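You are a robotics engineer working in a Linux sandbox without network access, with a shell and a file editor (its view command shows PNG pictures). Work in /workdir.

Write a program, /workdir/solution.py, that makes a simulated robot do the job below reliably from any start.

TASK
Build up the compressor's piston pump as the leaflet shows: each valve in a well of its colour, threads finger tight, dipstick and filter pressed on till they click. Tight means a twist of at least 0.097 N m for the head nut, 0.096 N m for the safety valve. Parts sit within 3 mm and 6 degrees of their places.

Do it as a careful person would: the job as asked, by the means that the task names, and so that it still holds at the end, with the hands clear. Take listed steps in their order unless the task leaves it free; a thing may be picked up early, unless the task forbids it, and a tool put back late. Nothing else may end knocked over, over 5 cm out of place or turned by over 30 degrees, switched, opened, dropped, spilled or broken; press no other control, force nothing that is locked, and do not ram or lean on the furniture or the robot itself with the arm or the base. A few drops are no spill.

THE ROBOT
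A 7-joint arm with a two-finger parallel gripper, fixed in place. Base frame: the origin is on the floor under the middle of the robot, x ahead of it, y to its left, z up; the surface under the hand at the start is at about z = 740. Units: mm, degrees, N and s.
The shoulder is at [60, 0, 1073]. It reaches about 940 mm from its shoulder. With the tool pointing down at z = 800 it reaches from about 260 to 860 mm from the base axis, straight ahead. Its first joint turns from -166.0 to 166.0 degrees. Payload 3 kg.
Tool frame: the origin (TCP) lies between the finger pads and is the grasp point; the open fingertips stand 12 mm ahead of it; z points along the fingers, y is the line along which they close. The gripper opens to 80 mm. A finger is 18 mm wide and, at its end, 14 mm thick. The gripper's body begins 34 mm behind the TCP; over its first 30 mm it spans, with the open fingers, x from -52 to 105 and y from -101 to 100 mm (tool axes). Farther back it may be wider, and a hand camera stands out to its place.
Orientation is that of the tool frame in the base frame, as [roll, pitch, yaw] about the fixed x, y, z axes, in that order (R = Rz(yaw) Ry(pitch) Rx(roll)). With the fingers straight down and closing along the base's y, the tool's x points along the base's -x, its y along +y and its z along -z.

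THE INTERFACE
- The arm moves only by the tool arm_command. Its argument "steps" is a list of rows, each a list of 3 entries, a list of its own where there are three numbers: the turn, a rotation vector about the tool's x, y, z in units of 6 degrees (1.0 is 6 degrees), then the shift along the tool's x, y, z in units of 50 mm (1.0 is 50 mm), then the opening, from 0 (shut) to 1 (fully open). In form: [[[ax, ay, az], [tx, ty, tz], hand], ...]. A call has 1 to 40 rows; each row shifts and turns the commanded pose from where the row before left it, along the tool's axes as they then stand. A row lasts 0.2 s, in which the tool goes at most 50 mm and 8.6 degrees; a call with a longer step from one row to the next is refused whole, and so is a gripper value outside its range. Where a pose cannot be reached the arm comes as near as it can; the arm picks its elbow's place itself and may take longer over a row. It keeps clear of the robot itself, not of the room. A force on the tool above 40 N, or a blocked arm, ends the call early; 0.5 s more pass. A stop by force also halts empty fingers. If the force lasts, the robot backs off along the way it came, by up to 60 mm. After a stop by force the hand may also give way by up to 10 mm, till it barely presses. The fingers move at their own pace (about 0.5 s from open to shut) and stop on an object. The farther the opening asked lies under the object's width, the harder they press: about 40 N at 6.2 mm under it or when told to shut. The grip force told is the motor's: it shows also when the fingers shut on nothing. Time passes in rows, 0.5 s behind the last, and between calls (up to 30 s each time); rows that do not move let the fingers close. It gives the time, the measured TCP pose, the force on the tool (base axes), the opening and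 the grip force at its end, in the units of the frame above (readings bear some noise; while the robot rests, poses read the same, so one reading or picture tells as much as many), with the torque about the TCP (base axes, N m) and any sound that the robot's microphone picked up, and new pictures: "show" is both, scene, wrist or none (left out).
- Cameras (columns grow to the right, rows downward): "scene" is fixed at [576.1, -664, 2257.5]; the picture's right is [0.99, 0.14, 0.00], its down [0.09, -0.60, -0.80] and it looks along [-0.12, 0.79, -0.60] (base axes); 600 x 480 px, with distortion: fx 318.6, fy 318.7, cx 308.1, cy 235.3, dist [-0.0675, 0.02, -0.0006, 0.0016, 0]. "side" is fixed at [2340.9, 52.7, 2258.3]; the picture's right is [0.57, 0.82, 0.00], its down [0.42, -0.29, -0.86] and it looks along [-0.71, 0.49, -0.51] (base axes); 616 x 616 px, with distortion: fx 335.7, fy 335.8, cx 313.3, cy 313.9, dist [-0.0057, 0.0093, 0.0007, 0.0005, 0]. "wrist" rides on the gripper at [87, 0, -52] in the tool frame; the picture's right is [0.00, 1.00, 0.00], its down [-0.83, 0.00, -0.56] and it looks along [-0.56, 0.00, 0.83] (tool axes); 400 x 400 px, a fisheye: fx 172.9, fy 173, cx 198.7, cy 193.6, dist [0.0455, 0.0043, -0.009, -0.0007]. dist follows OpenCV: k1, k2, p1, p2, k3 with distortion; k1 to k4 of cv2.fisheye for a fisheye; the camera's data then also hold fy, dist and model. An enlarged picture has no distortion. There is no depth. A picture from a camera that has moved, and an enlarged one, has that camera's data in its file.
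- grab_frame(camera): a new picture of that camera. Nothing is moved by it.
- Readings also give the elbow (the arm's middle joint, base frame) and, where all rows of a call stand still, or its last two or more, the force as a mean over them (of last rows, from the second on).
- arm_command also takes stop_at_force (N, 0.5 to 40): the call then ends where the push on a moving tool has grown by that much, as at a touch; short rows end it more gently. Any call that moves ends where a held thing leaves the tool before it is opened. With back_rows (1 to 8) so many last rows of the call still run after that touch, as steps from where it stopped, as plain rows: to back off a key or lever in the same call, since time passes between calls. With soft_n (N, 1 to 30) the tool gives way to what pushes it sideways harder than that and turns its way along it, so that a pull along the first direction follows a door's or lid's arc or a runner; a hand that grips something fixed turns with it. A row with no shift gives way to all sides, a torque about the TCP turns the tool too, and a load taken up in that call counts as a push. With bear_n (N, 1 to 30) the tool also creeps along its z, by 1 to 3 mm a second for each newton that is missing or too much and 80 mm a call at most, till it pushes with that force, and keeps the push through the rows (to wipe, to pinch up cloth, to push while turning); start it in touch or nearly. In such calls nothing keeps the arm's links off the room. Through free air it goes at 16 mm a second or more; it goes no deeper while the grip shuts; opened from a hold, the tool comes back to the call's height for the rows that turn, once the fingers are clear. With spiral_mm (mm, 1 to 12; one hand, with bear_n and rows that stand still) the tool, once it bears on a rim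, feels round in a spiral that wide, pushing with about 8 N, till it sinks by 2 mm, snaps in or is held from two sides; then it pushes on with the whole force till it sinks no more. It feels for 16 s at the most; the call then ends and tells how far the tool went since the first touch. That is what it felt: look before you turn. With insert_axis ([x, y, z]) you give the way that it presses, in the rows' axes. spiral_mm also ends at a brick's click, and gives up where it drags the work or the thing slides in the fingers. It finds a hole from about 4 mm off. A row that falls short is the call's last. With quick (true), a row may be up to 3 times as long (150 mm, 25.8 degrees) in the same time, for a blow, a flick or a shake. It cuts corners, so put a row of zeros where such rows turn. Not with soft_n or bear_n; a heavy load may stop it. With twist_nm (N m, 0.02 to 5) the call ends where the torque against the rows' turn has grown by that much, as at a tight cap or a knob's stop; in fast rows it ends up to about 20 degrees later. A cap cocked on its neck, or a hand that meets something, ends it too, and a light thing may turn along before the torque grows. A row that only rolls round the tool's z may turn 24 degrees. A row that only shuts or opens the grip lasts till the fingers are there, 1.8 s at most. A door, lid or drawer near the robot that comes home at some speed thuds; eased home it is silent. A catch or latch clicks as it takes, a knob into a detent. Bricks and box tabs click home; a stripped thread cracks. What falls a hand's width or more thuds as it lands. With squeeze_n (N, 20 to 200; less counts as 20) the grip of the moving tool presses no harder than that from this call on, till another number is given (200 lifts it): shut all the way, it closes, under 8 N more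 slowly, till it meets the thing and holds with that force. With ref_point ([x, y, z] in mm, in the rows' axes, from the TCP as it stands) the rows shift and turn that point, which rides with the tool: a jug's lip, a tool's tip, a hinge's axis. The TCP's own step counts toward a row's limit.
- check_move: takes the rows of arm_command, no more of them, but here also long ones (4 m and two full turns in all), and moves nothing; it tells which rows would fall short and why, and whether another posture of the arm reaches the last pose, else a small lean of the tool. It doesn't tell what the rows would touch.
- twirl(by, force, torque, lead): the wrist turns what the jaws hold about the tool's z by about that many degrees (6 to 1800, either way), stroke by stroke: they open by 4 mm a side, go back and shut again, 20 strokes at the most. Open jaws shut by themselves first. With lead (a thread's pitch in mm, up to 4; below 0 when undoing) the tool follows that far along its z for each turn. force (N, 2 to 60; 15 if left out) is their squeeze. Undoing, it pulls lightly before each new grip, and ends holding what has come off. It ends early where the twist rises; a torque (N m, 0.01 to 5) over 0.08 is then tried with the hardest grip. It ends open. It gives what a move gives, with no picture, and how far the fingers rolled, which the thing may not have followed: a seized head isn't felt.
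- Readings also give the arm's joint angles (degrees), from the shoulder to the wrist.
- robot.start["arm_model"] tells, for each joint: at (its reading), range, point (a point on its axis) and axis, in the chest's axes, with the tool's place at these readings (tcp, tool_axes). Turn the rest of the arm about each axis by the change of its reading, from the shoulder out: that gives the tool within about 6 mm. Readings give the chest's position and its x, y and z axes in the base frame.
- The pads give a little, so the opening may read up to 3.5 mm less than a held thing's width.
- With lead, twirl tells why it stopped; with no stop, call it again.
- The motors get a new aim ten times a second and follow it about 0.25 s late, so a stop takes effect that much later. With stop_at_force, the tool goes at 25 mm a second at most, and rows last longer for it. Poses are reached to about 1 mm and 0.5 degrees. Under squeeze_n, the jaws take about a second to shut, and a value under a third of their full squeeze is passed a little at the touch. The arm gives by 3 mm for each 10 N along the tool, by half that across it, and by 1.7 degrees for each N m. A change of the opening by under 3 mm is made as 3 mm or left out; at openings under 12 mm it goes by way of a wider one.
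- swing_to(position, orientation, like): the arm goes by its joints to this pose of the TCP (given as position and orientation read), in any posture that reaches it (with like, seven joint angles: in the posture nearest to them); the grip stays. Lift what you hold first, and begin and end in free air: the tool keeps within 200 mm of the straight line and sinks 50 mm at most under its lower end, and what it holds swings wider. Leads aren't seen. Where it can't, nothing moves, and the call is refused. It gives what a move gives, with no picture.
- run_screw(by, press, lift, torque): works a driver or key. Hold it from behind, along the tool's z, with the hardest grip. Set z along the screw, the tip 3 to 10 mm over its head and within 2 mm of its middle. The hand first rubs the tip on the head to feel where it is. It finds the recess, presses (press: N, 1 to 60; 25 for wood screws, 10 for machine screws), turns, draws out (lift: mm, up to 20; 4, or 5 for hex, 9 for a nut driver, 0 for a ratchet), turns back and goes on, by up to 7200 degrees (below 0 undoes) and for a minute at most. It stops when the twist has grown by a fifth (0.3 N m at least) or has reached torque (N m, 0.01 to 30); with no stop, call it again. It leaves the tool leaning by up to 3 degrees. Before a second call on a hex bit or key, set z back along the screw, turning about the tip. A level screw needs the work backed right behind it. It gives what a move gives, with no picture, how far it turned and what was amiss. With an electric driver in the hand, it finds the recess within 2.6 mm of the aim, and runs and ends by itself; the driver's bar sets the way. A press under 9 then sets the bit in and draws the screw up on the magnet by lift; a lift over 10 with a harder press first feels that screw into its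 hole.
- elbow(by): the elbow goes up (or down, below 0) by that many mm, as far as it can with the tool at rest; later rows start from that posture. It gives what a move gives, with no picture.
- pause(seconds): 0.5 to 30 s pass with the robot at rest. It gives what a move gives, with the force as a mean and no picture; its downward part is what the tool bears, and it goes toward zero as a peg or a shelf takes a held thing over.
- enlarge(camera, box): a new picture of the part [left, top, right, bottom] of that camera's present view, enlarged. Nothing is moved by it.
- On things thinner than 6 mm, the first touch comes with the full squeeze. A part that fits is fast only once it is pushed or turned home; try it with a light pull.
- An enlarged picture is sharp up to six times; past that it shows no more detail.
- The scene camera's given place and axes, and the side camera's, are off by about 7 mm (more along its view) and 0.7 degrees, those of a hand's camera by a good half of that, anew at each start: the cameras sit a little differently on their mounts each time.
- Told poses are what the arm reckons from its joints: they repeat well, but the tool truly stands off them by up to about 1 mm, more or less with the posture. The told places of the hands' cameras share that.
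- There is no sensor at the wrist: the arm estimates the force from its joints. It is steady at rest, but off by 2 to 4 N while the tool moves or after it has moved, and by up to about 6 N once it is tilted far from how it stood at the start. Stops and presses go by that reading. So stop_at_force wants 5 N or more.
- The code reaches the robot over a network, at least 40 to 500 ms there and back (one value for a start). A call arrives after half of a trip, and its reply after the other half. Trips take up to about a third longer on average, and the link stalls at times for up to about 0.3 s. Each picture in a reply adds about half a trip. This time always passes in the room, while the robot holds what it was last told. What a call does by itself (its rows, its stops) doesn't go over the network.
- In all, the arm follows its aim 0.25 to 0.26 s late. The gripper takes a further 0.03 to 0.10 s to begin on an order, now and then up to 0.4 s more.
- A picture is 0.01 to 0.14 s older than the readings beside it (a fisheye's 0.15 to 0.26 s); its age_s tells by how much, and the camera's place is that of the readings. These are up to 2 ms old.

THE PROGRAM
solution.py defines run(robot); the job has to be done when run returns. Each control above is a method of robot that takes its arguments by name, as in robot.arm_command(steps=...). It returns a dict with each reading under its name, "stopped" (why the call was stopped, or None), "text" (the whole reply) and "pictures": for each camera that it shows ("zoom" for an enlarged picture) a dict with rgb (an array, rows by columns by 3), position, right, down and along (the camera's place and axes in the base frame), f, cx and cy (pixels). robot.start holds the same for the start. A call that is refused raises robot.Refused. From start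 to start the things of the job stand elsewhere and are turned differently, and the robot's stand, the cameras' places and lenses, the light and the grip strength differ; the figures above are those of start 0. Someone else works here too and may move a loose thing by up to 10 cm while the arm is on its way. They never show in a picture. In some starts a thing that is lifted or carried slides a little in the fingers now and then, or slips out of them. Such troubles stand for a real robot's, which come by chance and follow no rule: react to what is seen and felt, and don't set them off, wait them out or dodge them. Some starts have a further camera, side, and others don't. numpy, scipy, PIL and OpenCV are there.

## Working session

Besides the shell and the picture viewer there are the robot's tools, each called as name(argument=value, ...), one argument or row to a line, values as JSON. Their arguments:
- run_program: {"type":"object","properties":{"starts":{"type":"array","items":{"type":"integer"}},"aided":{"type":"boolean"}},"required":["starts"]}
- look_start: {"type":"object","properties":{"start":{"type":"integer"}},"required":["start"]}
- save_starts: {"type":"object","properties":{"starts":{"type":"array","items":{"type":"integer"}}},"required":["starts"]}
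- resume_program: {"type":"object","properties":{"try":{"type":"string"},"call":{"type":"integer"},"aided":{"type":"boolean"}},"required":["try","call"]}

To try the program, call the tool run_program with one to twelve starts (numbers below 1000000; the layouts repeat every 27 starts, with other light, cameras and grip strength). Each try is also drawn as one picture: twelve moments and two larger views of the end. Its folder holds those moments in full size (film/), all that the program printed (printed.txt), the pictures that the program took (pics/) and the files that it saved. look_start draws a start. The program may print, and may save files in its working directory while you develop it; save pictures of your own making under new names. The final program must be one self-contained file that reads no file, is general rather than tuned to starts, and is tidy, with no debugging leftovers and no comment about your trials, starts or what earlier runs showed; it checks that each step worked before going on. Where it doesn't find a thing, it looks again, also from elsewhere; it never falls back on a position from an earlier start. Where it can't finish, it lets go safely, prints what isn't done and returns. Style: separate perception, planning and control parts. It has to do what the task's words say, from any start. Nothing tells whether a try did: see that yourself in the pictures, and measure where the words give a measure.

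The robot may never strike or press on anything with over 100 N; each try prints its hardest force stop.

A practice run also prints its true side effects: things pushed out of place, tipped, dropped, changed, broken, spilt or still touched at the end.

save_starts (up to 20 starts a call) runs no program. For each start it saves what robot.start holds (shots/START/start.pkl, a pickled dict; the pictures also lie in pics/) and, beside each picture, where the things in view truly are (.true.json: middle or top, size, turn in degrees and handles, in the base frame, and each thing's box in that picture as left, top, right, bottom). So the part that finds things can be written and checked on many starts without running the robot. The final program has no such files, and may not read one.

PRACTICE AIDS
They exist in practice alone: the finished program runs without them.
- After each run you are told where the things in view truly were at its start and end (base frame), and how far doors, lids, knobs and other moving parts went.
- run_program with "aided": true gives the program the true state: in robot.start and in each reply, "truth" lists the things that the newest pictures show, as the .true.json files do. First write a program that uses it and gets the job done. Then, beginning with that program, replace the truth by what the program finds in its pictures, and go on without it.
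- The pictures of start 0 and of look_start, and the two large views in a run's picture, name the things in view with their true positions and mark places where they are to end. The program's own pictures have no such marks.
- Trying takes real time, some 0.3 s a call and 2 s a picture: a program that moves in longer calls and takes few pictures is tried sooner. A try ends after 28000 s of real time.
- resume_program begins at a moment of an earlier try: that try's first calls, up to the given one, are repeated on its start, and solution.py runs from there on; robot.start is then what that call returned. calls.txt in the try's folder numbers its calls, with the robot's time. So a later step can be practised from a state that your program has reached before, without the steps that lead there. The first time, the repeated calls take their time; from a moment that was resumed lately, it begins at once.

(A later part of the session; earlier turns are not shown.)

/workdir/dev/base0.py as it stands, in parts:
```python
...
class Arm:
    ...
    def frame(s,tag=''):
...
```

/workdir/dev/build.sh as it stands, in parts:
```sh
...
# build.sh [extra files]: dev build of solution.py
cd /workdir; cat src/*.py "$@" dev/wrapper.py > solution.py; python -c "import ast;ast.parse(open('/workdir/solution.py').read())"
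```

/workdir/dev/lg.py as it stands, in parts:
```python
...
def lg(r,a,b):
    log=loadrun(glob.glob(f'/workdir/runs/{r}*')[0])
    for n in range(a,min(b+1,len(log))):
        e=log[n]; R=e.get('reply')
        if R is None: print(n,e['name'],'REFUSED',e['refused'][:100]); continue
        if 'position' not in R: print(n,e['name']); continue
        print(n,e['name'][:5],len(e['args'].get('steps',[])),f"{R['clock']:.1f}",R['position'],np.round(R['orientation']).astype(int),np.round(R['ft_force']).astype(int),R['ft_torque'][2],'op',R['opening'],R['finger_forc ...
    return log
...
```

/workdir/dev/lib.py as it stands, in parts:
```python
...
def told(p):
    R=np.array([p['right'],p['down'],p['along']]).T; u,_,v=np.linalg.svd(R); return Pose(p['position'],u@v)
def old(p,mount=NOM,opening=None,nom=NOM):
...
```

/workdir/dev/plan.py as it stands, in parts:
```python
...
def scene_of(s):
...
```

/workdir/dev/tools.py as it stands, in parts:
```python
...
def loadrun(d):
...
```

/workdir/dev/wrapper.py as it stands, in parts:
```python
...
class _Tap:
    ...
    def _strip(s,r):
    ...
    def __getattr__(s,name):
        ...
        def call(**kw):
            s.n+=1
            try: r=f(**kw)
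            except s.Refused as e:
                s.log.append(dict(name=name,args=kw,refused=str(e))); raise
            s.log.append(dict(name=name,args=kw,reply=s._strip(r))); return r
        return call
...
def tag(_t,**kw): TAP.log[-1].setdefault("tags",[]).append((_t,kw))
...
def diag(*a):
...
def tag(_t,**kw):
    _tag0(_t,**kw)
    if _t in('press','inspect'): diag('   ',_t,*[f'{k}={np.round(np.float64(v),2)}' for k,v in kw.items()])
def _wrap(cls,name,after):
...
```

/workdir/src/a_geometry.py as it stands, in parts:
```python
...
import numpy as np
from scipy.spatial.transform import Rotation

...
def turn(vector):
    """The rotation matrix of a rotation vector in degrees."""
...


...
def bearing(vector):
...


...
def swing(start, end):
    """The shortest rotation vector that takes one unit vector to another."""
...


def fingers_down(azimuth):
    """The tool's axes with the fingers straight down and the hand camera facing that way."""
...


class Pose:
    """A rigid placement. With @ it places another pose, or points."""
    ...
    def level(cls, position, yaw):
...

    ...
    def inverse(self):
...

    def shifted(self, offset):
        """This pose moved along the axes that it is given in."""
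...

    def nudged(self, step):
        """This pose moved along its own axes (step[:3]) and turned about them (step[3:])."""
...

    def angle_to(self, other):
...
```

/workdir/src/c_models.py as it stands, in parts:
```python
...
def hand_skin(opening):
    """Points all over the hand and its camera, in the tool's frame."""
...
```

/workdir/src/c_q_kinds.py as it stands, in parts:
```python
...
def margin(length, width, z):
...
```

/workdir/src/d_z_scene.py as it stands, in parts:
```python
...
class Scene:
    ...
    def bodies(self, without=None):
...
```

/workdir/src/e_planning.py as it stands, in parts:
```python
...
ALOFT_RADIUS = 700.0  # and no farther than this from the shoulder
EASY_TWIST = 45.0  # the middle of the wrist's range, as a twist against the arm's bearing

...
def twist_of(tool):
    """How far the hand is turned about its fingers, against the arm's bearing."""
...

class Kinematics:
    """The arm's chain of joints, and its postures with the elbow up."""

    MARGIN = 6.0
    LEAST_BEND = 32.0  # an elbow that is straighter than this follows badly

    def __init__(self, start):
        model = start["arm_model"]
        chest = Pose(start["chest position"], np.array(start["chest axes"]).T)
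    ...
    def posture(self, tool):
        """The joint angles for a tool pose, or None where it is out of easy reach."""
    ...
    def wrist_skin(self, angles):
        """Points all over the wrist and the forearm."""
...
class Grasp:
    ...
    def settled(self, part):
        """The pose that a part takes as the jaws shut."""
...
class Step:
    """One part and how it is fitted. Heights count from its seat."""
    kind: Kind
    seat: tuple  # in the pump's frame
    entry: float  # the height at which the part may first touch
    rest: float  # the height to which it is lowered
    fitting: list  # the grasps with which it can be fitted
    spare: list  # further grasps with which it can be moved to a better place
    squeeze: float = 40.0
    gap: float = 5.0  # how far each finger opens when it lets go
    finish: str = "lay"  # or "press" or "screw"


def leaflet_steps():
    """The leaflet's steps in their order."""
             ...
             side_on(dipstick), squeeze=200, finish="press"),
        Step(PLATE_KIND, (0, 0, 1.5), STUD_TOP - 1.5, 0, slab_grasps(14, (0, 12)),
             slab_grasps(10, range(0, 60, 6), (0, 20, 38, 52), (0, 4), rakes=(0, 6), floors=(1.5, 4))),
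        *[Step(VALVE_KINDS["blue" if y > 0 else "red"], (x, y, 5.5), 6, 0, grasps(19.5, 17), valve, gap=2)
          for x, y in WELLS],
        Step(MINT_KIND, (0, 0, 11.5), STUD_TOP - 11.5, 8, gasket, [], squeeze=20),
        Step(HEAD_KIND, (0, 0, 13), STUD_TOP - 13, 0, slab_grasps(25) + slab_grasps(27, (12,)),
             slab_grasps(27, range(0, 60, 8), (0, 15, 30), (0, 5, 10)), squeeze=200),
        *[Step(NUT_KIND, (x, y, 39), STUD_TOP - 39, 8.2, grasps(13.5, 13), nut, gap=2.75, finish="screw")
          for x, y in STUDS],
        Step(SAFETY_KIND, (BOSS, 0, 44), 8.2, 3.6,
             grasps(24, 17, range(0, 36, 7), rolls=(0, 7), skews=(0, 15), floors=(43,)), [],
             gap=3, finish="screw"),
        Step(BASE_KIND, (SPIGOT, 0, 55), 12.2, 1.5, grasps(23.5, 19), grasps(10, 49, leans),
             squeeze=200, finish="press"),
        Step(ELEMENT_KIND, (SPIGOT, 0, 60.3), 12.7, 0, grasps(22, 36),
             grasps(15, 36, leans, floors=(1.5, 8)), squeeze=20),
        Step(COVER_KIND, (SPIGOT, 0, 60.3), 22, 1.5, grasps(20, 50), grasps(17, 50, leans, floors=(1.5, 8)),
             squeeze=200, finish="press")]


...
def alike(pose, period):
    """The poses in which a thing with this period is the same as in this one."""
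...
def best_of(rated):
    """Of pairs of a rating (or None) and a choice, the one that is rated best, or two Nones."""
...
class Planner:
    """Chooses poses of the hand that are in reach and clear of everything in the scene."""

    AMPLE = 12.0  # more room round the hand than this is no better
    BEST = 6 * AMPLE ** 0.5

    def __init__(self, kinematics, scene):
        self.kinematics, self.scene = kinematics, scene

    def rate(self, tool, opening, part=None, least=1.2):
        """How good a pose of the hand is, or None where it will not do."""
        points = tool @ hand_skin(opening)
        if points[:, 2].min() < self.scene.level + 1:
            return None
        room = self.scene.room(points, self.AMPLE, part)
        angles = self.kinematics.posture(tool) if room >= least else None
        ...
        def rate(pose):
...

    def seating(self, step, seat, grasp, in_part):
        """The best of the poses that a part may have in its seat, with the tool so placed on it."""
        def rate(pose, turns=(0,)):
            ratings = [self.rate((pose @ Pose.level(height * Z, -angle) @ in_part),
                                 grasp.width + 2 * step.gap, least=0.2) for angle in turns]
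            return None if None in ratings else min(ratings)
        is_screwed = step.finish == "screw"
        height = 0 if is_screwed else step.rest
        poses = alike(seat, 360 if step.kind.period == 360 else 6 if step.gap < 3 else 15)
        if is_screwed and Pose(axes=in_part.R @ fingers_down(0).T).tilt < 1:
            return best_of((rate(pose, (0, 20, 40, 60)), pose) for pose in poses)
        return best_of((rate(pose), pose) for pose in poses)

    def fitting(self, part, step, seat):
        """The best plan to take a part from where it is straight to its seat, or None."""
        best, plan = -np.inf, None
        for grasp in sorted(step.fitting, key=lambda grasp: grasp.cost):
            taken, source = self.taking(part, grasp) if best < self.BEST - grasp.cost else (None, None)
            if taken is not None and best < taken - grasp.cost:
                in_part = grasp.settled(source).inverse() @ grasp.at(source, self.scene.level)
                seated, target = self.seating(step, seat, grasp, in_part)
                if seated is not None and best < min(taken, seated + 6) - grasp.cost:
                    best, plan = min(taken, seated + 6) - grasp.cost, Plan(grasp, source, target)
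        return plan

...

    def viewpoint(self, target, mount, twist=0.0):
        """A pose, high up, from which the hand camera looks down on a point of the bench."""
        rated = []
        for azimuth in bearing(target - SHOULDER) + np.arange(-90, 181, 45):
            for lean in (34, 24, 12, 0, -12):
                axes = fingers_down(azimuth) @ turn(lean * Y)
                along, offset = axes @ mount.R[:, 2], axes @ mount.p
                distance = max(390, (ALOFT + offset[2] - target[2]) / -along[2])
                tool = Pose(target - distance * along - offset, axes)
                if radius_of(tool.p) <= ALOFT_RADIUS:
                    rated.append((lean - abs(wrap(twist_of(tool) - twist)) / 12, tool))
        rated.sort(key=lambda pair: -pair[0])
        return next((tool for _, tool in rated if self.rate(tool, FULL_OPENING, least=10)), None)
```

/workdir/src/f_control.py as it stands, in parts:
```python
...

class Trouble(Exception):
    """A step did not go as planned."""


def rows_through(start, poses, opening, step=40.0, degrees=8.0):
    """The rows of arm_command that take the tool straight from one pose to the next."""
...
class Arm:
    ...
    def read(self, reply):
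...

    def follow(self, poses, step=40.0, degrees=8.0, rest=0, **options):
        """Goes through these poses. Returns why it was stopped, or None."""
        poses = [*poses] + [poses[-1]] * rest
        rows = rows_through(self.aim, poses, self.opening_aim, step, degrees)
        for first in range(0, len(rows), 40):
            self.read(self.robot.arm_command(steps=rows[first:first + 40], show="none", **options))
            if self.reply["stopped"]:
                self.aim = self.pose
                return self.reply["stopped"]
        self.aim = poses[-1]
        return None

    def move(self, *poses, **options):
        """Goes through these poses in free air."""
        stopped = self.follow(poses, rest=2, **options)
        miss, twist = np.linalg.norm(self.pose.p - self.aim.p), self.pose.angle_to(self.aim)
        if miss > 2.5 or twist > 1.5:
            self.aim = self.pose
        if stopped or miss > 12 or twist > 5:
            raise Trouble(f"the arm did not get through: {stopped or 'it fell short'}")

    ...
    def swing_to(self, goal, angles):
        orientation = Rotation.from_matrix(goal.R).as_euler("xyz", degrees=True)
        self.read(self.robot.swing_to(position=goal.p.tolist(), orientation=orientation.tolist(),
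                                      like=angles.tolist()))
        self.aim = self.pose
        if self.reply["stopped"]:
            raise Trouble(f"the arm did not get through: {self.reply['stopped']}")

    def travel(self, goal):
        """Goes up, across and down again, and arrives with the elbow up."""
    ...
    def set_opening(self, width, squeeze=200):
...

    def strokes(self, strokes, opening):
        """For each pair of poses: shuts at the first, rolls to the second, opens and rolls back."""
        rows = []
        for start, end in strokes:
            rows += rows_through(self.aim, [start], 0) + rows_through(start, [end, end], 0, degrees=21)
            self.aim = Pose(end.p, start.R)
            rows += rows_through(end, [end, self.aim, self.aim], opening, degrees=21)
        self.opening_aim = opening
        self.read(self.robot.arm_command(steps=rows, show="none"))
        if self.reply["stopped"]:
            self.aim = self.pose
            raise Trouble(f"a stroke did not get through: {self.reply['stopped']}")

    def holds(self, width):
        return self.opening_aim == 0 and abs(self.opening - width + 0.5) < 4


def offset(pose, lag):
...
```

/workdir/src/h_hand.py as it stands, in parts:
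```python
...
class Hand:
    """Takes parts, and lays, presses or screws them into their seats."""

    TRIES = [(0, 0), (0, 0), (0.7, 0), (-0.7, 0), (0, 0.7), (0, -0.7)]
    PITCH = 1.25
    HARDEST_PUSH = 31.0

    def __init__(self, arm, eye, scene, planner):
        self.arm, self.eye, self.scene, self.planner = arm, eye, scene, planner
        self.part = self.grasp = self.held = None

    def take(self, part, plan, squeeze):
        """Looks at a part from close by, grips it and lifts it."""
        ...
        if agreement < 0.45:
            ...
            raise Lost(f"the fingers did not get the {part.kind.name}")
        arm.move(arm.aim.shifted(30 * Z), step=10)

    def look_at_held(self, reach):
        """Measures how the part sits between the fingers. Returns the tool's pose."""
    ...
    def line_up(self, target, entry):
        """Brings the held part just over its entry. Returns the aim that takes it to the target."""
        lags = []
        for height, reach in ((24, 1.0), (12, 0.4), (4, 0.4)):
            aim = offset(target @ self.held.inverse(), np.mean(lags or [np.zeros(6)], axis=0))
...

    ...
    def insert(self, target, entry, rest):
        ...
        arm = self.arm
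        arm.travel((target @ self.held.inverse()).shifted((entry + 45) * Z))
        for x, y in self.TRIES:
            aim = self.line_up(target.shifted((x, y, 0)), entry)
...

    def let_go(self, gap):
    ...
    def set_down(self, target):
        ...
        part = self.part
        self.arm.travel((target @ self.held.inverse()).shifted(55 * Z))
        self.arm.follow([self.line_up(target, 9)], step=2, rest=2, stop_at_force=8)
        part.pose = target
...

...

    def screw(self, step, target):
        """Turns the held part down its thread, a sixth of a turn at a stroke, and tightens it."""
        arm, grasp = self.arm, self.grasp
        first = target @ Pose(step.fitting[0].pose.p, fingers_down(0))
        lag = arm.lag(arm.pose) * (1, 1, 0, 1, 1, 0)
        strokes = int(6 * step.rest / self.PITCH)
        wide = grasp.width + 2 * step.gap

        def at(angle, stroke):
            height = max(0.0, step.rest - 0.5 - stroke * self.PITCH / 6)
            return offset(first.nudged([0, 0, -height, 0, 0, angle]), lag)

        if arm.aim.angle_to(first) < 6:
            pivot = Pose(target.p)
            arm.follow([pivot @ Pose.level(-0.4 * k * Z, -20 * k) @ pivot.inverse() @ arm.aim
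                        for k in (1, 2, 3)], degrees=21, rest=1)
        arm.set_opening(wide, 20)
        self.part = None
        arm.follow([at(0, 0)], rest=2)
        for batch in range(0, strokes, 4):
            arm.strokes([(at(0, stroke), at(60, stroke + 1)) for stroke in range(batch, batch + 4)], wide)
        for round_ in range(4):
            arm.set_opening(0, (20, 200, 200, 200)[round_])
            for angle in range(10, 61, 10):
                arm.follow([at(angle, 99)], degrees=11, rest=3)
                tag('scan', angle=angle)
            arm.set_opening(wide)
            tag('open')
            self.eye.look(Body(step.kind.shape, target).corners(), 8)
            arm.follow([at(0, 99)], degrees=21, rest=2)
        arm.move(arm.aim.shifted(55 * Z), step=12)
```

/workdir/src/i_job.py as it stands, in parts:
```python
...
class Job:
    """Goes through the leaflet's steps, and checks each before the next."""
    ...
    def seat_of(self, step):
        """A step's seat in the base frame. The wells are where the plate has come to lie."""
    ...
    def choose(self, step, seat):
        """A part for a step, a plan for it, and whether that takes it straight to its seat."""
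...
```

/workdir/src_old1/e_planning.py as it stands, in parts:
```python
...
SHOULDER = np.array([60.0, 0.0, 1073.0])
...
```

View /workdir/runs/030_start11/film.png

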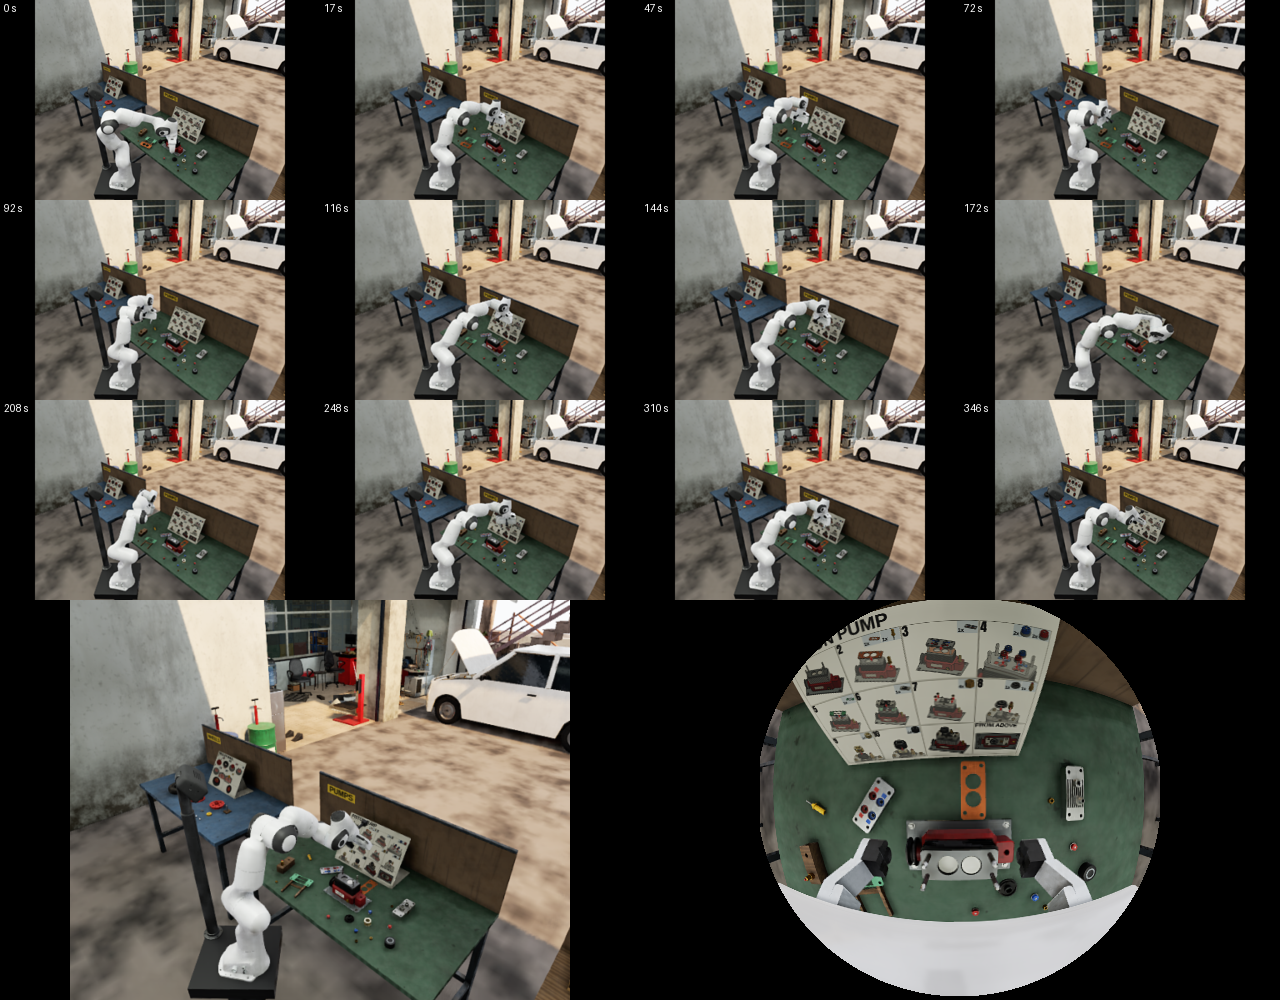

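```bash
cd /workdir/dev && python - <<'E'
from lib import *
log=loadrun('/workdir/runs/030_start15'); row=[]
for n,e in enumerate(log):
    t=dict(e.get('tags',[])); R=e.get('reply',{})
    if 'scan' in t: row.append(f"{R['ft_torque'][2]:+.2f}/{R['opening']:.1f}/{R['ft_force'][2]:.0f}")
    if 'open' in t:
        T=[x for x in R['truth'] if 'nut' in x['name'] and x['centre'][2]>850 and np.linalg.norm(np.subtract(x['centre'],R['position'])[:2])<8]
        print(n,' '.join(row),'| open %+.2f'%R['ft_torque'][2],'z',R['position'][2],'grip',log[n-1]['reply']['finger_force'],[(x['centre'][2],x['yaw']) for x in T]); row=[]
print([k for k in log[300]['reply']]); print(log[300]['reply']['text'][:900]); print([t for t in log[340]['reply']['truth'] if 'nut' in t['name']][:1])
for n in (294,295,296,297,298,305,306): R=log[n]['reply']; print(n,R['clock'],R['position'],[(x['centre'][2],x['yaw']) for x in R['truth'] if 'nut' in x['name'] and x['centre'][2]>850])
E
```

```text
314 -0.31/12.8/8 +0.18/13.0/6 +0.14/13.8/7 +0.03/14.2/9 +0.08/14.2/9 -0.09/13.8/8 | open -0.09 z 903.7 grip 18.1 [(896.0, 158.0)]
324 -0.31/12.6/6 +0.43/12.6/5 +0.11/13.5/6 -0.07/13.9/6 -0.04/13.9/5 -0.32/13.7/6 | open -0.27 z 903.7 grip 32.7 [(896.0, 156.0)]
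334 -0.21/12.4/4 +0.27/12.6/4 +0.10/13.3/6 +0.07/13.9/6 -0.11/13.9/6 -0.15/13.7/6 | open -0.08 z 903.7 grip 33.0 [(896.0, 155.0)]
344 -0.03/12.6/6 +0.18/12.6/4 +0.33/13.3/6 +0.03/13.9/5 +0.08/13.9/6 -0.01/13.7/7 | open +0.04 z 903.6 grip 32.7 [(896.0, 153.0)]
486 -0.06/13.5/6 -0.03/12.8/5 +0.07/12.8/4 +0.09/13.3/5 +0.15/13.9/5 -0.06/13.9/4 | open +0.03 z 903.7 grip 22.0 [(896.0, 92.0)]
496 -0.12/13.3/4 -0.23/12.6/4 +0.16/12.6/3 +0.10/13.2/3 +0.05/13.7/3 -0.10/13.7/4 | open -0.09 z 903.6 grip 33.2 [(896.0, 91.0)]
506 -0.28/13.3/4 -0.27/12.6/4 +0.02/12.4/2 -0.04/13.0/3 -0.13/13.7/2 +0.03/13.7/6 | open -0.02 z 903.7 grip 33.3 [(896.0, 90.0)]
516 -0.08/13.3/2 -0.20/12.4/6 +0.12/12.4/4 +0.18/13.0/4 +0.18/13.7/4 +0.01/13.8/5 | open -0.09 z 903.6 grip 33.1 [(896.0, 90.0)]
560 -0.06/12.8/10 -0.04/13.0/11 +0.03/13.7/9 -0.14/13.9/11 -0.17/13.9/10 -0.03/13.3/12 | open +0.07 z 903.4 grip 18.1 [(896.0, 63.0)]
570 -0.09/12.6/9 +0.17/12.4/11 -0.05/13.3/9 +0.06/13.7/11 -0.03/13.7/10 -0.17/13.3/10 | open -0.11 z 903.5 grip 33.0 [(896.0, 60.0)]
580 -0.15/12.8/9 +0.00/12.8/10 +0.18/13.0/8 +0.03/13.7/8 +0.13/13.8/8 -0.10/13.3/9 | open -0.10 z 903.4 grip 32.7 [(896.0, 58.0)]
590 -0.13/12.8/8 +0.02/12.4/9 +0.18/13.0/11 +0.10/13.7/8 +0.14/13.8/11 +0.07/13.5/11 | open +0.12 z 903.5 grip 33.3 [(896.0, 57.0)]
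['stopped', 'text', 'clock', 'position', 'orientation', 'ft_force', 'ft_torque', 'opening', 'finger_force', 'joint angles', 'elbow', "joints allow a turn about the tool's z of", 'chest position', 'chest axes', 'truth', 'pictures']
clock: 556.1
position: [519.9, 301.6, 908.0]
orientation: [-179.7, -0.2, -69.1]
ft_force: [-0.9, -0.9, 0.4]
ft_torque: [0.11, -0.12, -0.05]
opening: 18.6
finger_force: 0.0
joint angles: [32.7, 13.7, 0.6, 127.2, -0.5, 38.9, -77.2]
elbow: [189.9, 84.1, 1361.1]
joints allow a turn about the tool's z of: [230.0, -140.0]
chest position: [-0.1, 0.1, 1072.9]
chest axes: [[1.0, 0.0, 0.0], [0.0, 1.0, 0.0], [0.0, 0.0, 1.0]]
[{'name': 'head nut', 'centre': [521.0, 301.0, 896.0], 'size': [15.0, 13.0, 10.0], 'yaw': 154.0, 'tilt': 0, 'foot_top_z': [891.0, 901.0]}]
294 505.1 [519.1, 299.7, 915.2] [(903.0, 112.0)]
295 506.7 [519.9, 299.8, 913.8] [(903.0, 112.0)]
296 509.5 [520.4, 302.1, 913.2] [(903.0, 112.0)]
297 521.4 [519.7, 301.7, 911.7] [(902.0, -130.0)]
298 533.3 [519.8, 302.3, 910.8] [(902.0, -10.0)]
305 614.6 [520.4, 301.9, 903.9] [(896.0, 167.0)]
306 625.7 [519.1, 303.6, 903.6] [(896.0, 159.0)]
```

```bash
cd /workdir && cp -r src src_old2 && python - <<'E'
s=open('src/d_z_scene.py').read()
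s+='''

class Relief:
    """A map of how high the things in a scene stand, each made wider by a margin."""

    CELL, SIZE = 2.5, 1000

    def __init__(self, scene, without, margin):
        self.heights = np.full((self.SIZE, self.SIZE), scene.level, np.float32)
        outlines = [body.pose @ solid.skin(8 if solid.is_round else np.inf)
                    for body in scene.bodies(without) for solid in body.shape.solids]
        for points in sorted(outlines, key=lambda points: points[:, 2].max()):
            cv2.fillConvexPoly(self.heights, cv2.convexHull(self.cells(points)), points[:, 2].max())
        width = 2 * round(margin / self.CELL) + 1
        self.heights = cv2.dilate(self.heights, cv2.getStructuringElement(cv2.MORPH_ELLIPSE, (width, width)))

    def cells(self, points):
        return np.int32(np.clip(np.round(points[:, :2] / self.CELL + self.SIZE / 2), 0, self.SIZE - 1))

    def under(self, points):
        columns, rows = self.cells(points).T
        return self.heights[rows, columns]

    def depth(self, points):
        """How far these points have to be lifted till all are clear."""
        return np.max(self.under(points) - points[:, 2])
'''
open('src/d_z_scene.py','w').write(s)

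s=open('src/e_planning.py').read()
s=s.replace('''class Kinematics:''','''def poses_between(start, goal, spacing=15.0, degrees=8.0):
    """Poses on the straight way to a goal, with the hand turning the way that the wrist can."""
    ends = np.array([np.r_[tool.p, swing(-Z, tool.R[:, 2]), bearing(tool.p - SHOULDER) + twist_of(tool)]
                     for tool in (start, goal)])
    change = ends[1] - ends[0]
    count = max(np.hypot(*change[:2]) / spacing, np.linalg.norm(change[3:]) / degrees)
    return [Pose(row[:3], turn(row[3:6]) @ fingers_down(row[6]))
            for row in np.linspace(*ends, int(count) + 2)]


class Kinematics:''')
a=s.index('    def seating('); b=s.index('    def fitting(')
s=s[:a]+'''    def stroke(self, step, seat):
        """Where the hand begins its strokes on a screwed part, and how far it can roll in each."""
        grasp = step.fitting[0]
        tools = [seat @ Pose(grasp.pose.p + SCREW_LIFT * Z, fingers_down(-angle))
                 for angle in range(0, 360, 10)]
        ratings = np.array([self.rate(tool, grasp.width + 2 * step.gap, least=0.2) or 0 for tool in tools])
        return best_of((rating + span / 30 if rating > 0 else None, (tool, span))
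                       for first, tool in enumerate(tools) for span in (60, 120, 180, 240)
                       for rating in [np.roll(ratings, -first)[:span // 10 + 1].min()])[1]

    def seating(self, step, seat, grasp, in_part):
        """The best of the poses that a part may have in its seat, with the tool so placed on it."""
        poses = alike(seat, 360 if step.kind.period == 360 else 6 if step.gap < 3 else 15)
        if step.finish == "screw" and in_part.R[2, 2] < -0.999:
            first = (self.stroke(step, seat) or [seat @ in_part])[0]
            poses = [Pose(seat.p, first.R @ in_part.R.T)]
        return best_of((self.rate(pose @ Pose(step.rest * Z) @ in_part, grasp.width + 2 * step.gap, least=0.2),
                        pose) for pose in poses)

'''+s[b:]
s=s.replace('''    def viewpoint(''','''    def carrying(self, start, goal, skin, part):
        """A way for the hand and what it holds that keeps as low as it can, or None.

        Of the straight way and those by a point beside the pump, it is the one on which a part
        that slips out would come to the least harm. The skin is that of both, in the tool's frame.
        """
        tight, wide = Relief(self.scene, part, 0), Relief(self.scene, part, self.HEADROOM)
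        in_hand = start.inverse() @ part.pose.p
        routes = [poses_between(start, goal)]
        for x, y in self.BESIDE_THE_PUMP:
            stop = Pose(self.scene.pump.pose @ (x, y, 0), goal.R)
            routes.append(poses_between(start, stop) + poses_between(stop, goal)[1:])
        rated = []
        for route in routes:
            heights = [self.lowest(tool, skin, wide if k else tight) for k, tool in enumerate(route)]
            if None in heights:
                continue
            heights = minimum_filter1d(maximum_filter1d(heights, 7), 5)
            way = [Pose((*tool.p[:2], z), tool.R) for tool, z in zip(route, heights)]
            points = np.array([tool @ in_hand for tool in [start, *way]])
            lengths = np.maximum(np.linalg.norm(np.diff(points, axis=0), axis=1), 15)
            harm = points[1:, 2] - tight.under(points[1:]) + 150 * (wide.under(points[1:]) > self.scene.level + 1)
            rated.append((-lengths @ (harm + 20), way))
        return best_of(rated)[1]

    def lowest(self, tool, skin, relief):
        """The least height at which the tool and the wrist are clear and in reach here, or None."""
        tool = tool.shifted((relief.depth(tool @ skin) + self.HEADROOM) * Z)
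        for _ in range(6):
            angles = self.kinematics.posture(tool)
            lift = 25 if angles is None else relief.depth(self.kinematics.wrist_skin(angles)) + self.HEADROOM
            if lift < 1:
                return tool.p[2]
            tool = tool.shifted(lift * Z)
        return None

    def viewpoint(''')
s=s.replace('''    BEST = 6 * AMPLE ** 0.5
''','''    BEST = 6 * AMPLE ** 0.5
    HEADROOM = 10.0  # what is carried keeps this far from other things
    BESIDE_THE_PUMP = [(x, y) for x in (-215, -100, 0, 100, 215) for y in (-140, 130)] + [(-215, 0), (215, 0)]
''')
s=s.replace('''EASY_TWIST = 45.0''','''SCREW_LIFT = 2.2  # a screwed part is turned this much higher up than it is taken
EASY_TWIST = 45.0''')
open('src/e_planning.py','w').write(s)

s=open('src/a_geometry.py').read()
s=s.replace("from scipy.spatial","from scipy.ndimage import maximum_filter1d, minimum_filter1d\nfrom scipy.spatial")
open('src/a_geometry.py','w').write(s)

s=open('src/f_control.py').read()
a=s.index('    def strokes('); b=s.index('    def holds(')
s=s[:a]+'''    def stroke(self, end, opening):
        """Shuts the fingers, rolls to a pose, opens them and rolls back."""
        start, self.aim, self.opening_aim = self.aim, Pose(end.p, self.aim.R), opening
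        rows = rows_through(start, [start, end, end], 0, degrees=ROLL)
        rows += rows_through(end, [end, self.aim, self.aim], opening, degrees=ROLL)
        if self.send(rows):
            raise Trouble(f"a stroke did not get through: {self.reply['stopped']}")

'''+s[b:]
a=s.index('    def follow('); b=s.index('    def move(')
s=s[:a]+'''    def send(self, rows, **options):
        """Runs rows of arm_command. Returns why it was stopped, or None."""
        for first in range(0, len(rows), 40):
            self.read(self.robot.arm_command(steps=rows[first:first + 40], show="none", **options))
            if self.reply["stopped"]:
                self.aim = self.pose
                return self.reply["stopped"]
        return None

    def follow(self, poses, step=40.0, degrees=8.0, rest=0, **options):
        """Goes through these poses. Returns why it was stopped, or None."""
        start, self.aim = self.aim, poses[-1]
        poses = [*poses] + [poses[-1]] * rest
        return self.send(rows_through(start, poses, self.opening_aim, step, degrees), **options)

'''+s[b:]
s=s.replace('''class Trouble(Exception):''','''ROLL = 23.0  # the most that the hand rolls about its fingers in one row


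class Trouble(Exception):''')
s=s.replace('''        orientation = Rotation.from_matrix(goal.R).as_euler("xyz", degrees=True)
''','''        axes = goal.R @ turn((0.01, 0.01, 0))  # roll and yaw are not defined at a pitch of just 90
        orientation = Rotation.from_matrix(axes).as_euler("xyz", degrees=True)
''')
open('src/f_control.py','w').write(s)

s=open('src/h_hand.py').read()
s=s.replace('''        arm.move(arm.aim.shifted(30 * Z), step=10)
''','''        arm.move(arm.aim.shifted(12 * Z), step=6)
        self.look_at_held(1.0)

    def carry(self, target):
        """Takes the held part, low and at a moderate pace, to somewhere over a pose."""
        arm, part, goal = self.arm, self.part, target @ self.held.inverse()
        skin = np.vstack([hand_skin(self.grasp.width), self.held @ part.shape.skin(4)])
        way = self.planner.carrying(arm.aim, goal, skin, part, self.held.p)
        if way is None:
            arm.travel(goal.shifted(45 * Z))
        else:
            arm.move(*way, step=20, degrees=8.5)
''')
s=s.replace("for height, reach in ((24, 1.0), (12, 0.4), (4, 0.4)):","for height, reach in ((10, 1.0), (4, 0.4)):")
s=s.replace("        arm.travel((target @ self.held.inverse()).shifted((entry + 45) * Z))\n","        self.carry(target.shifted((entry + 10) * Z))\n")
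s=s.replace("        self.arm.travel((target @ self.held.inverse()).shifted(55 * Z))\n        self.arm.follow([self.line_up(target, 9)]","        self.carry(target.shifted(10 * Z))\n        self.arm.follow([self.line_up(target, 0)]")
a=s.index('    def screw(')
s=s[:a]+'''    def screw(self, step, target):
        """Turns the held part down its thread, stroke by stroke, and then tightens it."""
        arm, wide = self.arm, self.grasp.width + 2 * step.gap
        first, span = self.planner.stroke(step, target)
        lag = arm.lag(arm.pose) * (1, 1, 0, 1, 1, 0)

        def at(angle, turned):
            height = max(0.0, step.rest - SCREW_LIFT - self.PITCH * turned / 360)
            return offset(first.nudged([0, 0, -height, 0, 0, angle]), lag)

        if arm.aim.angle_to(first) < 6:
            pivot = Pose(target.p)
            arm.follow([pivot @ Pose.level(-0.4 * k * Z, -20 * k) @ pivot.inverse() @ arm.aim
                        for k in (1, 2, 3)], degrees=ROLL, rest=1)
            arm.set_opening(wide, self.FINGER_TIGHT)
            self.part = None
            arm.move(at(0, 0), degrees=ROLL)
        else:
            self.let_go(step.gap)
            arm.set_opening(wide, self.FINGER_TIGHT)
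            arm.travel(at(0, 0).shifted(25 * Z))
            arm.follow([at(0, 0)], step=4, rest=2, stop_at_force=10)
        for turned in range(span, 360 * step.turns + 1, span):
            arm.stroke(at(span, turned), wide)
        twists = [0.0]
        while min(twists[-2:]) < step.twist and len(twists) < 20:
            twists.append(self.tighten([at(angle, np.inf) for angle in range(0, 61, 15)], wide))
            tag('tight', twist=twists[-1])
        arm.move(arm.aim.shifted(55 * Z), step=12)
        if min(twists[-2:]) < step.twist:
            raise Trouble(f"the {step.kind.name} does not get tight")

    def tighten(self, poses, opening):
        """Rolls the shut fingers through these poses. Returns the twist that the hexagon bore, in N m.

        A hexagon that stays behind forces the jaws apart, and its corners then have a known lever.
        """
        arm, widths, grips = self.arm, [], []
        arm.opening_aim = 0
        for pose in poses:
            arm.follow([pose], degrees=ROLL, rest=2)
            widths.append(arm.opening)
            grips.append(arm.reply["finger_force"])
        arm.set_opening(opening, self.FINGER_TIGHT)
        arm.move(poses[0], degrees=ROLL)
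        side = self.grasp.width / np.sqrt(3)
        return 0.7 * side * min(grips[1:]) / 1000 if np.ptp(widths[1:]) > 0.06 * self.grasp.width else 0.0
'''
s=s.replace("    HARDEST_PUSH = 31.0\n","    HARDEST_PUSH = 31.0\n    FINGER_TIGHT = 45.0  # the squeeze with which threads are turned\n")
open('src/h_hand.py','w').write(s)

s=open('src/e_planning.py').read()
s=s.replace("def carrying(self, start, goal, skin, part):","def carrying(self, start, goal, skin, part, in_hand):").replace("        in_hand = start.inverse() @ part.pose.p\n","")
s=s.replace('''    finish: str = "lay"  # or "press" or "screw"
''','''    finish: str = "lay"  # or "press" or "screw"
    turns: int = 0  # the length of its thread
    twist: float = 0.0  # what counts as tight, in N m
''')
s=s.replace('nut, gap=2.75, finish="screw")','nut, gap=2.75,\n               finish="screw", turns=6, twist=0.097)').replace('''gap=3, finish="screw"),''','''gap=3, finish="screw", turns=3, twist=0.096),''')
open('src/e_planning.py','w').write(s)

s=open('dev/wrapper.py').read()
s=s.replace("s.log.append(dict(name=name,args=kw,reply=s._strip(r))); return r","s.log.append(dict(name=name,args=kw,reply=s._strip(r),real=_time.time())); return r")
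s=s.replace("if _t in('press','inspect')","if _t in('press','inspect','tight')")
s+='''_wrap(Planner,'carrying',lambda s,r,t,start,goal,*a:diag('    way',r and (len(r),[int(p.p[2]-740) for p in r[::3]]),'cpu %.1f'%t))
_wrap(Hand,'carry',lambda s,r,t,*a:diag('    carried; q',s.arm.reply['joint angles']))
'''
open('dev/wrapper.py','w').write(s)
E
cat > dev/plan2.py <<'E'
from plan import *
def dry(s):
    sc,pl=scene_of(s); J=Job.__new__(Job); J.scene=sc; J.planner=pl; out=[]
    for step in leaflet_steps():
        seat=J.seat_of(step)
        try:
            part,plan,direct=J.choose(step,seat)
            if not direct: part.pose=plan.target; part,plan,direct=J.choose(step,seat)
        except Trouble as e: out.append('FAIL '+step.kind.name); continue
        tool=plan.grasp.at(plan.source,740); held=tool.inverse()@plan.grasp.settled(plan.source); t=time.time()
        way=pl.carrying(tool.shifted(12*Z),plan.target.shifted((step.entry+10)*Z)@held.inverse(),np.vstack([hand_skin(plan.grasp.width),held@part.shape.skin(4)]),part,held.p)
        out.append(f"{step.kind.name[-9:]:9} {time.time()-t:.1f}s {(sc.pump.pose.inverse()@part.pose.p)[:2].round()} {pl.stroke(step,seat)[1] if step.turns else ''} "+(' '.join('%.0f'%((w@held).p[2]-740) for w in way[::2]) if way else 'NONE'))
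        part.pose=seat; sc.loose.remove(part); sc.fitted.append(part)
    return '\n'.join(out)
if __name__=='__main__':
    from multiprocessing import Pool
    for r in Pool(2).imap(dry,[int(a) for a in sys.argv[1:]]): print(r,flush=True)
E
cd dev; export OMP_NUM_THREADS=1 OPENBLAS_NUM_THREADS=1; python plan2.py 0 17
```

```text
er gasket 0.6s [-277. -197.]  30 30 30 30 30 30 43 128 128 174 174 174 170
dipstick  1.2s [-496. -147.]  41 41 48 48 50 52 53 54 55 73 95 125 108 82 77 116 143 164 179 173 173 170 170 170 170
lve plate 0.6s [-298.  148.]  10 10 10 10 18 28 29 92 122 168 170 170 170
lue valve 0.4s [207.  -5.]  50 50 113 116 162 170 170
lue valve 0.5s [  35. -207.]  10 10 10 113 116 126 134 144 144
red valve 0.5s [-158.  -76.]  70 70 113 80 80 80 116 126 134 144
red valve 0.7s [415.  58.]  10 10 10 10 10 10 10 10 10 24 24 50 80 88 126 141 141 162
ad gasket 0.6s [-276. -100.]  28 28 28 28 28 100 134 170 170 174 174 174
nder head 0.6s [331. -60.]  10 10 10 19 32 103 135 170 170 170 170 170
head nut  0.6s [ 290. -169.] 240 10 10 10 10 10 10 10 10 10 10 110 141 170 173
head nut  0.5s [ -13. -119.] 120 102 102 127 160 169 187 187 187 187
head nut  0.5s [  81. -167.] 240 10 10 10 10 10 10 76 82 82 97 107 160 175
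head nut  0.5s [211.  71.] 60 10 10 10 10 10 10 10 17 111 116 170 170
ety valve 0.6s [-414.  -18.] 240 50 50 40 10 10 10 10 10 10 68 122 161 176 188 188 188
lter base 0.7s [467. -39.]  10 10 10 10 10 10 10 10 10 10 22 103 161 174 210 210 210
r element 0.5s [183. -93.]  10 10 10 10 10 10 10 115 138 171 195 200
ter cover 0.6s [318. 147.]  10 10 10 10 19 19 19 61 107 150 161 204 210 210
er gasket 0.5s [-297. -143.]  28 28 28 28 30 35 35 98 128 156 174 174 170 170
dipstick  0.9s [-145. -194.]  24 26 38 38 45 52 51 53 54 53 54 54 54 75 100 100
lve plate 0.4s [-222.   54.]  22 22 22 25 50 92 122 168 170 170 170
lue valve 0.4s [  68. -113.]  10 10 12 116 116 126 144 162 162
lue valve 0.5s [ 116. -206.]  16 16 16 16 18 116 135 135 135 135
red valve 0.5s [  61. -177.]  10 10 10 60 116 126 144 144
red valve 0.6s [339.  97.]  10 10 10 10 28 36 36 36 36 77 88 116 141 141 141 162
ad gasket 0.6s [-284.  -48.]  28 28 28 80 112 170 170 174 174 174 174
nder head 0.5s [199.  51.]  44 44 44 44 46 108 130 170 170 170 170
head nut  0.6s [-127. -108.] 240 10 10 10 24 30 30 16 10 10 10 10 22 22 22 22 103 112 124 142 161 173 173
head nut  0.5s [308. -32.] 120 10 10 10 10 10 10 10 10 26 48 58 122 132 160 187 187
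head nut  0.5s [ -52. -183.] 240 10 10 10 10 10 10 35 88 118 124 124 170 175
head nut  0.5s [209.  60.] 60 10 10 26 111 161 170
ety valve 0.6s [-416.   17.] 240 50 50 50 10 10 10 10 10 19 22 93 93 93 106 122 161 166 176
lter base 0.5s [ 144. -144.]  10 10 10 10 10 10 10 10 10 104 131 161 176 188 204
r element 0.4s [-34. 151.]  30 30 112 122 178 195 195
ter cover 0.6s [365. -92.]  10 10 10 10 10 10 10 10 10 10 10 96 163 188 210 210
```

```bash
cd /workdir && ls && wc -l src/*.py && cat dev/build.sh && cat dev/wrapper.py && nproc && free -g
```

```text
dev
pics
runs
shots
solution.py
src
src_old1
src_old2
start0
view
   96 src/a_geometry.py
  137 src/b_shapes.py
  100 src/c_models.py
  121 src/c_q_kinds.py
  211 src/d_perception.py
   64 src/d_spot.py
   86 src/d_z_scene.py
  385 src/e_planning.py
  159 src/f_control.py
  105 src/g_scout.py
  163 src/h_hand.py
  125 src/i_job.py
 1752 total
#!/bin/bash
# build.sh [extra files]: dev build of solution.py
cd /workdir; cat src/*.py "$@" dev/wrapper.py > solution.py; python -c "import ast;ast.parse(open('/workdir/solution.py').read())"


# ---------------- development wrapper (not part of the final program) ----------------
import pickle as _pickle, time as _time, traceback as _tb
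np.set_printoptions(precision=2,suppress=True,linewidth=200)
class _Tap:
    def __init__(s, robot):
        s._r=robot; s.start=robot.start; s.Refused=robot.Refused; s.log=[]; s.n=0; s.truth={}; s.pics=[]; s.notes=[]
        s.log.append(dict(name='start',args={},reply=s._strip(robot.start)))
    def _strip(s,r):
        if r.get('truth') is not None: s.last_truth=r['truth']
        r=dict(r); r['pictures']={c:{k:v for k,v in p.items() if k!='rgb'} for c,p in r.get('pictures',{}).items()}; return r
    def __getattr__(s,name):
        f=getattr(s._r,name)
        def call(**kw):
            s.n+=1
            try: r=f(**kw)
            except s.Refused as e:
                s.log.append(dict(name=name,args=kw,refused=str(e))); raise
            s.log.append(dict(name=name,args=kw,reply=s._strip(r),real=_time.time())); return r
        return call
_zoom=Eye.zoom
def _tapped_zoom(self,box):
    p=_zoom(self,box); p.n=TAP.n
    TAP.log[-1]['pic']=dict(tool=(p.tool.p,p.tool.R),mount=(self.mount.p,self.mount.R),opening=self.arm.opening); return p
Eye.zoom=_tapped_zoom
def tag(_t,**kw): TAP.log[-1].setdefault("tags",[]).append((_t,kw))
_run=run
TAP=None
def run(robot):
    global TAP
    TAP=_Tap(robot); t=_time.process_time()
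    try: _run(TAP)
    finally:
        _pickle.dump(TAP.log,open('log.pkl','wb')); print('cpu %.0f s, %d calls'%(_time.process_time()-t,TAP.n))
_DIAG=open('diag.txt','w') if __name__!='offline' else None
def diag(*a):
    c=[e for e in TAP.log if 'clock' in e.get('reply',{})][-1]['reply']['clock']
    print(f'[{TAP.n} {c:.0f}s]',*a,file=_DIAG,flush=True)
_tag0=tag
def tag(_t,**kw):
    _tag0(_t,**kw)
    if _t in('press','inspect','tight'): diag('   ',_t,*[f'{k}={np.round(np.float64(v),2)}' for k,v in kw.items()])
def _wrap(cls,name,after):
    f=getattr(cls,name)
    def g(self,*a,**k):
        t=_time.process_time()
        try: r=f(self,*a,**k)
        except Exception as e:
            if not getattr(e,'told',0): diag('   !!',name,repr(e)); e.told=1
            raise
        after(self,r,_time.process_time()-t,*a,**k); return r
    setattr(cls,name,g)
def _p6(p): return np.round(np.r_[p.p,turn_vector(p.R)],1)
_locate=locate
def locate(body,pictures,*a,**k):
    r=_locate(body,pictures,*a,**k); global _LAST; _LAST=r
    TAP.log[pictures[-1].n].setdefault('fits',[]).append(([n for n,v in globals().items() if v is body.shape][:1],(body.pose.p,body.pose.R),(r[0].p,r[0].R),r[1])); return r
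_wrap(Scout,'measure_pump',lambda s,r,t,*a:diag('pump',r,s.scene.pump and (s.scene.pump.pose.p,round(s.scene.pump.pose.yaw,1)),'mount',s.eye.mount.p))
_wrap(Scout,'confirm',lambda s,r,t,k,p:(diag('  rejected',k.name,p.p[:2].round()) if r is None else None,_tag0('confirm',kind=k.name,ok=r is not None)))
_wrap(Scout,'search',lambda s,r,t,*a,**k:(diag('searched',len(s.scene.views),'views; lacks',[k.name for k in BENCH_KINDS if s.scene.lacks(k)]),_tag0('scene',things=[(o.kind.name,o.pose.p,o.pose.R) for o in s.scene.loose],pump=(s.scene.pump.pose.p,s.scene.pump.pose.R))))
def _lean(g): return round(float(Pose(axes=g.pose.R@fingers_down(0).T).tilt))
_wrap(Job,'choose',lambda s,r,t,step,seat:diag(step.kind.name.upper(),'direct' if r[2] else 'MOVE to %s'%r[1].target.p.round(),'r %.0f'%radius_of(r[0].pose.p),'lean',_lean(r[1].grasp),r[1].grasp.pose.p,'cpu %.0f'%t))
_wrap(Hand,'take',lambda s,r,t,part,plan,sq:diag('    took ag %.2f'%_LAST[1],'off',(plan.source.inverse()@part.pose).p.round(1),'op',s.arm.opening))
_wrap(Hand,'look_at_held',lambda s,r,t,reach:(diag('      held',_p6(s.grasp.pose@s.held),'%.2f'%_LAST[1],'lag',s.arm.lag(r)[:3].round(1),'F',s.arm.force.round(),(s.arm.reply['stopped'] or '')[:12])))
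_wrap(Hand,'insert',lambda s,r,t,target,*a:diag('    in at',_p6(target.inverse()@s.arm.pose@s.held)))
_wrap(Hand,'screw',lambda s,r,t,*a:diag('    screwed'))
_wrap(Hand,'set_down',lambda s,r,t,*a:diag('    set down'))
_wrap(Job,'run',lambda s,r,t,*a:diag('DONE'))
_wrap(Planner,'moving',lambda s,r,t,part,*a:diag('moving',part.kind.name,'r %.0f'%radius_of(part.pose.p),r and (_lean(r.grasp),r.grasp.pose.p,r.grasp.skew,r.grasp.rake,r.grasp.floor,'to',r.target.p.round()),'cpu %.0f'%t))
_wrap(Planner,'carrying',lambda s,r,t,start,goal,*a:diag('    way',r and (len(r),[int(p.p[2]-740) for p in r[::3]]),'cpu %.1f'%t))
_wrap(Hand,'carry',lambda s,r,t,*a:diag('    carried; q',s.arm.reply['joint angles']))
2
               total        used        free      shared  buff/cache   available
Mem:               3           0           3           0           0           3
Swap:              0           0           0
```

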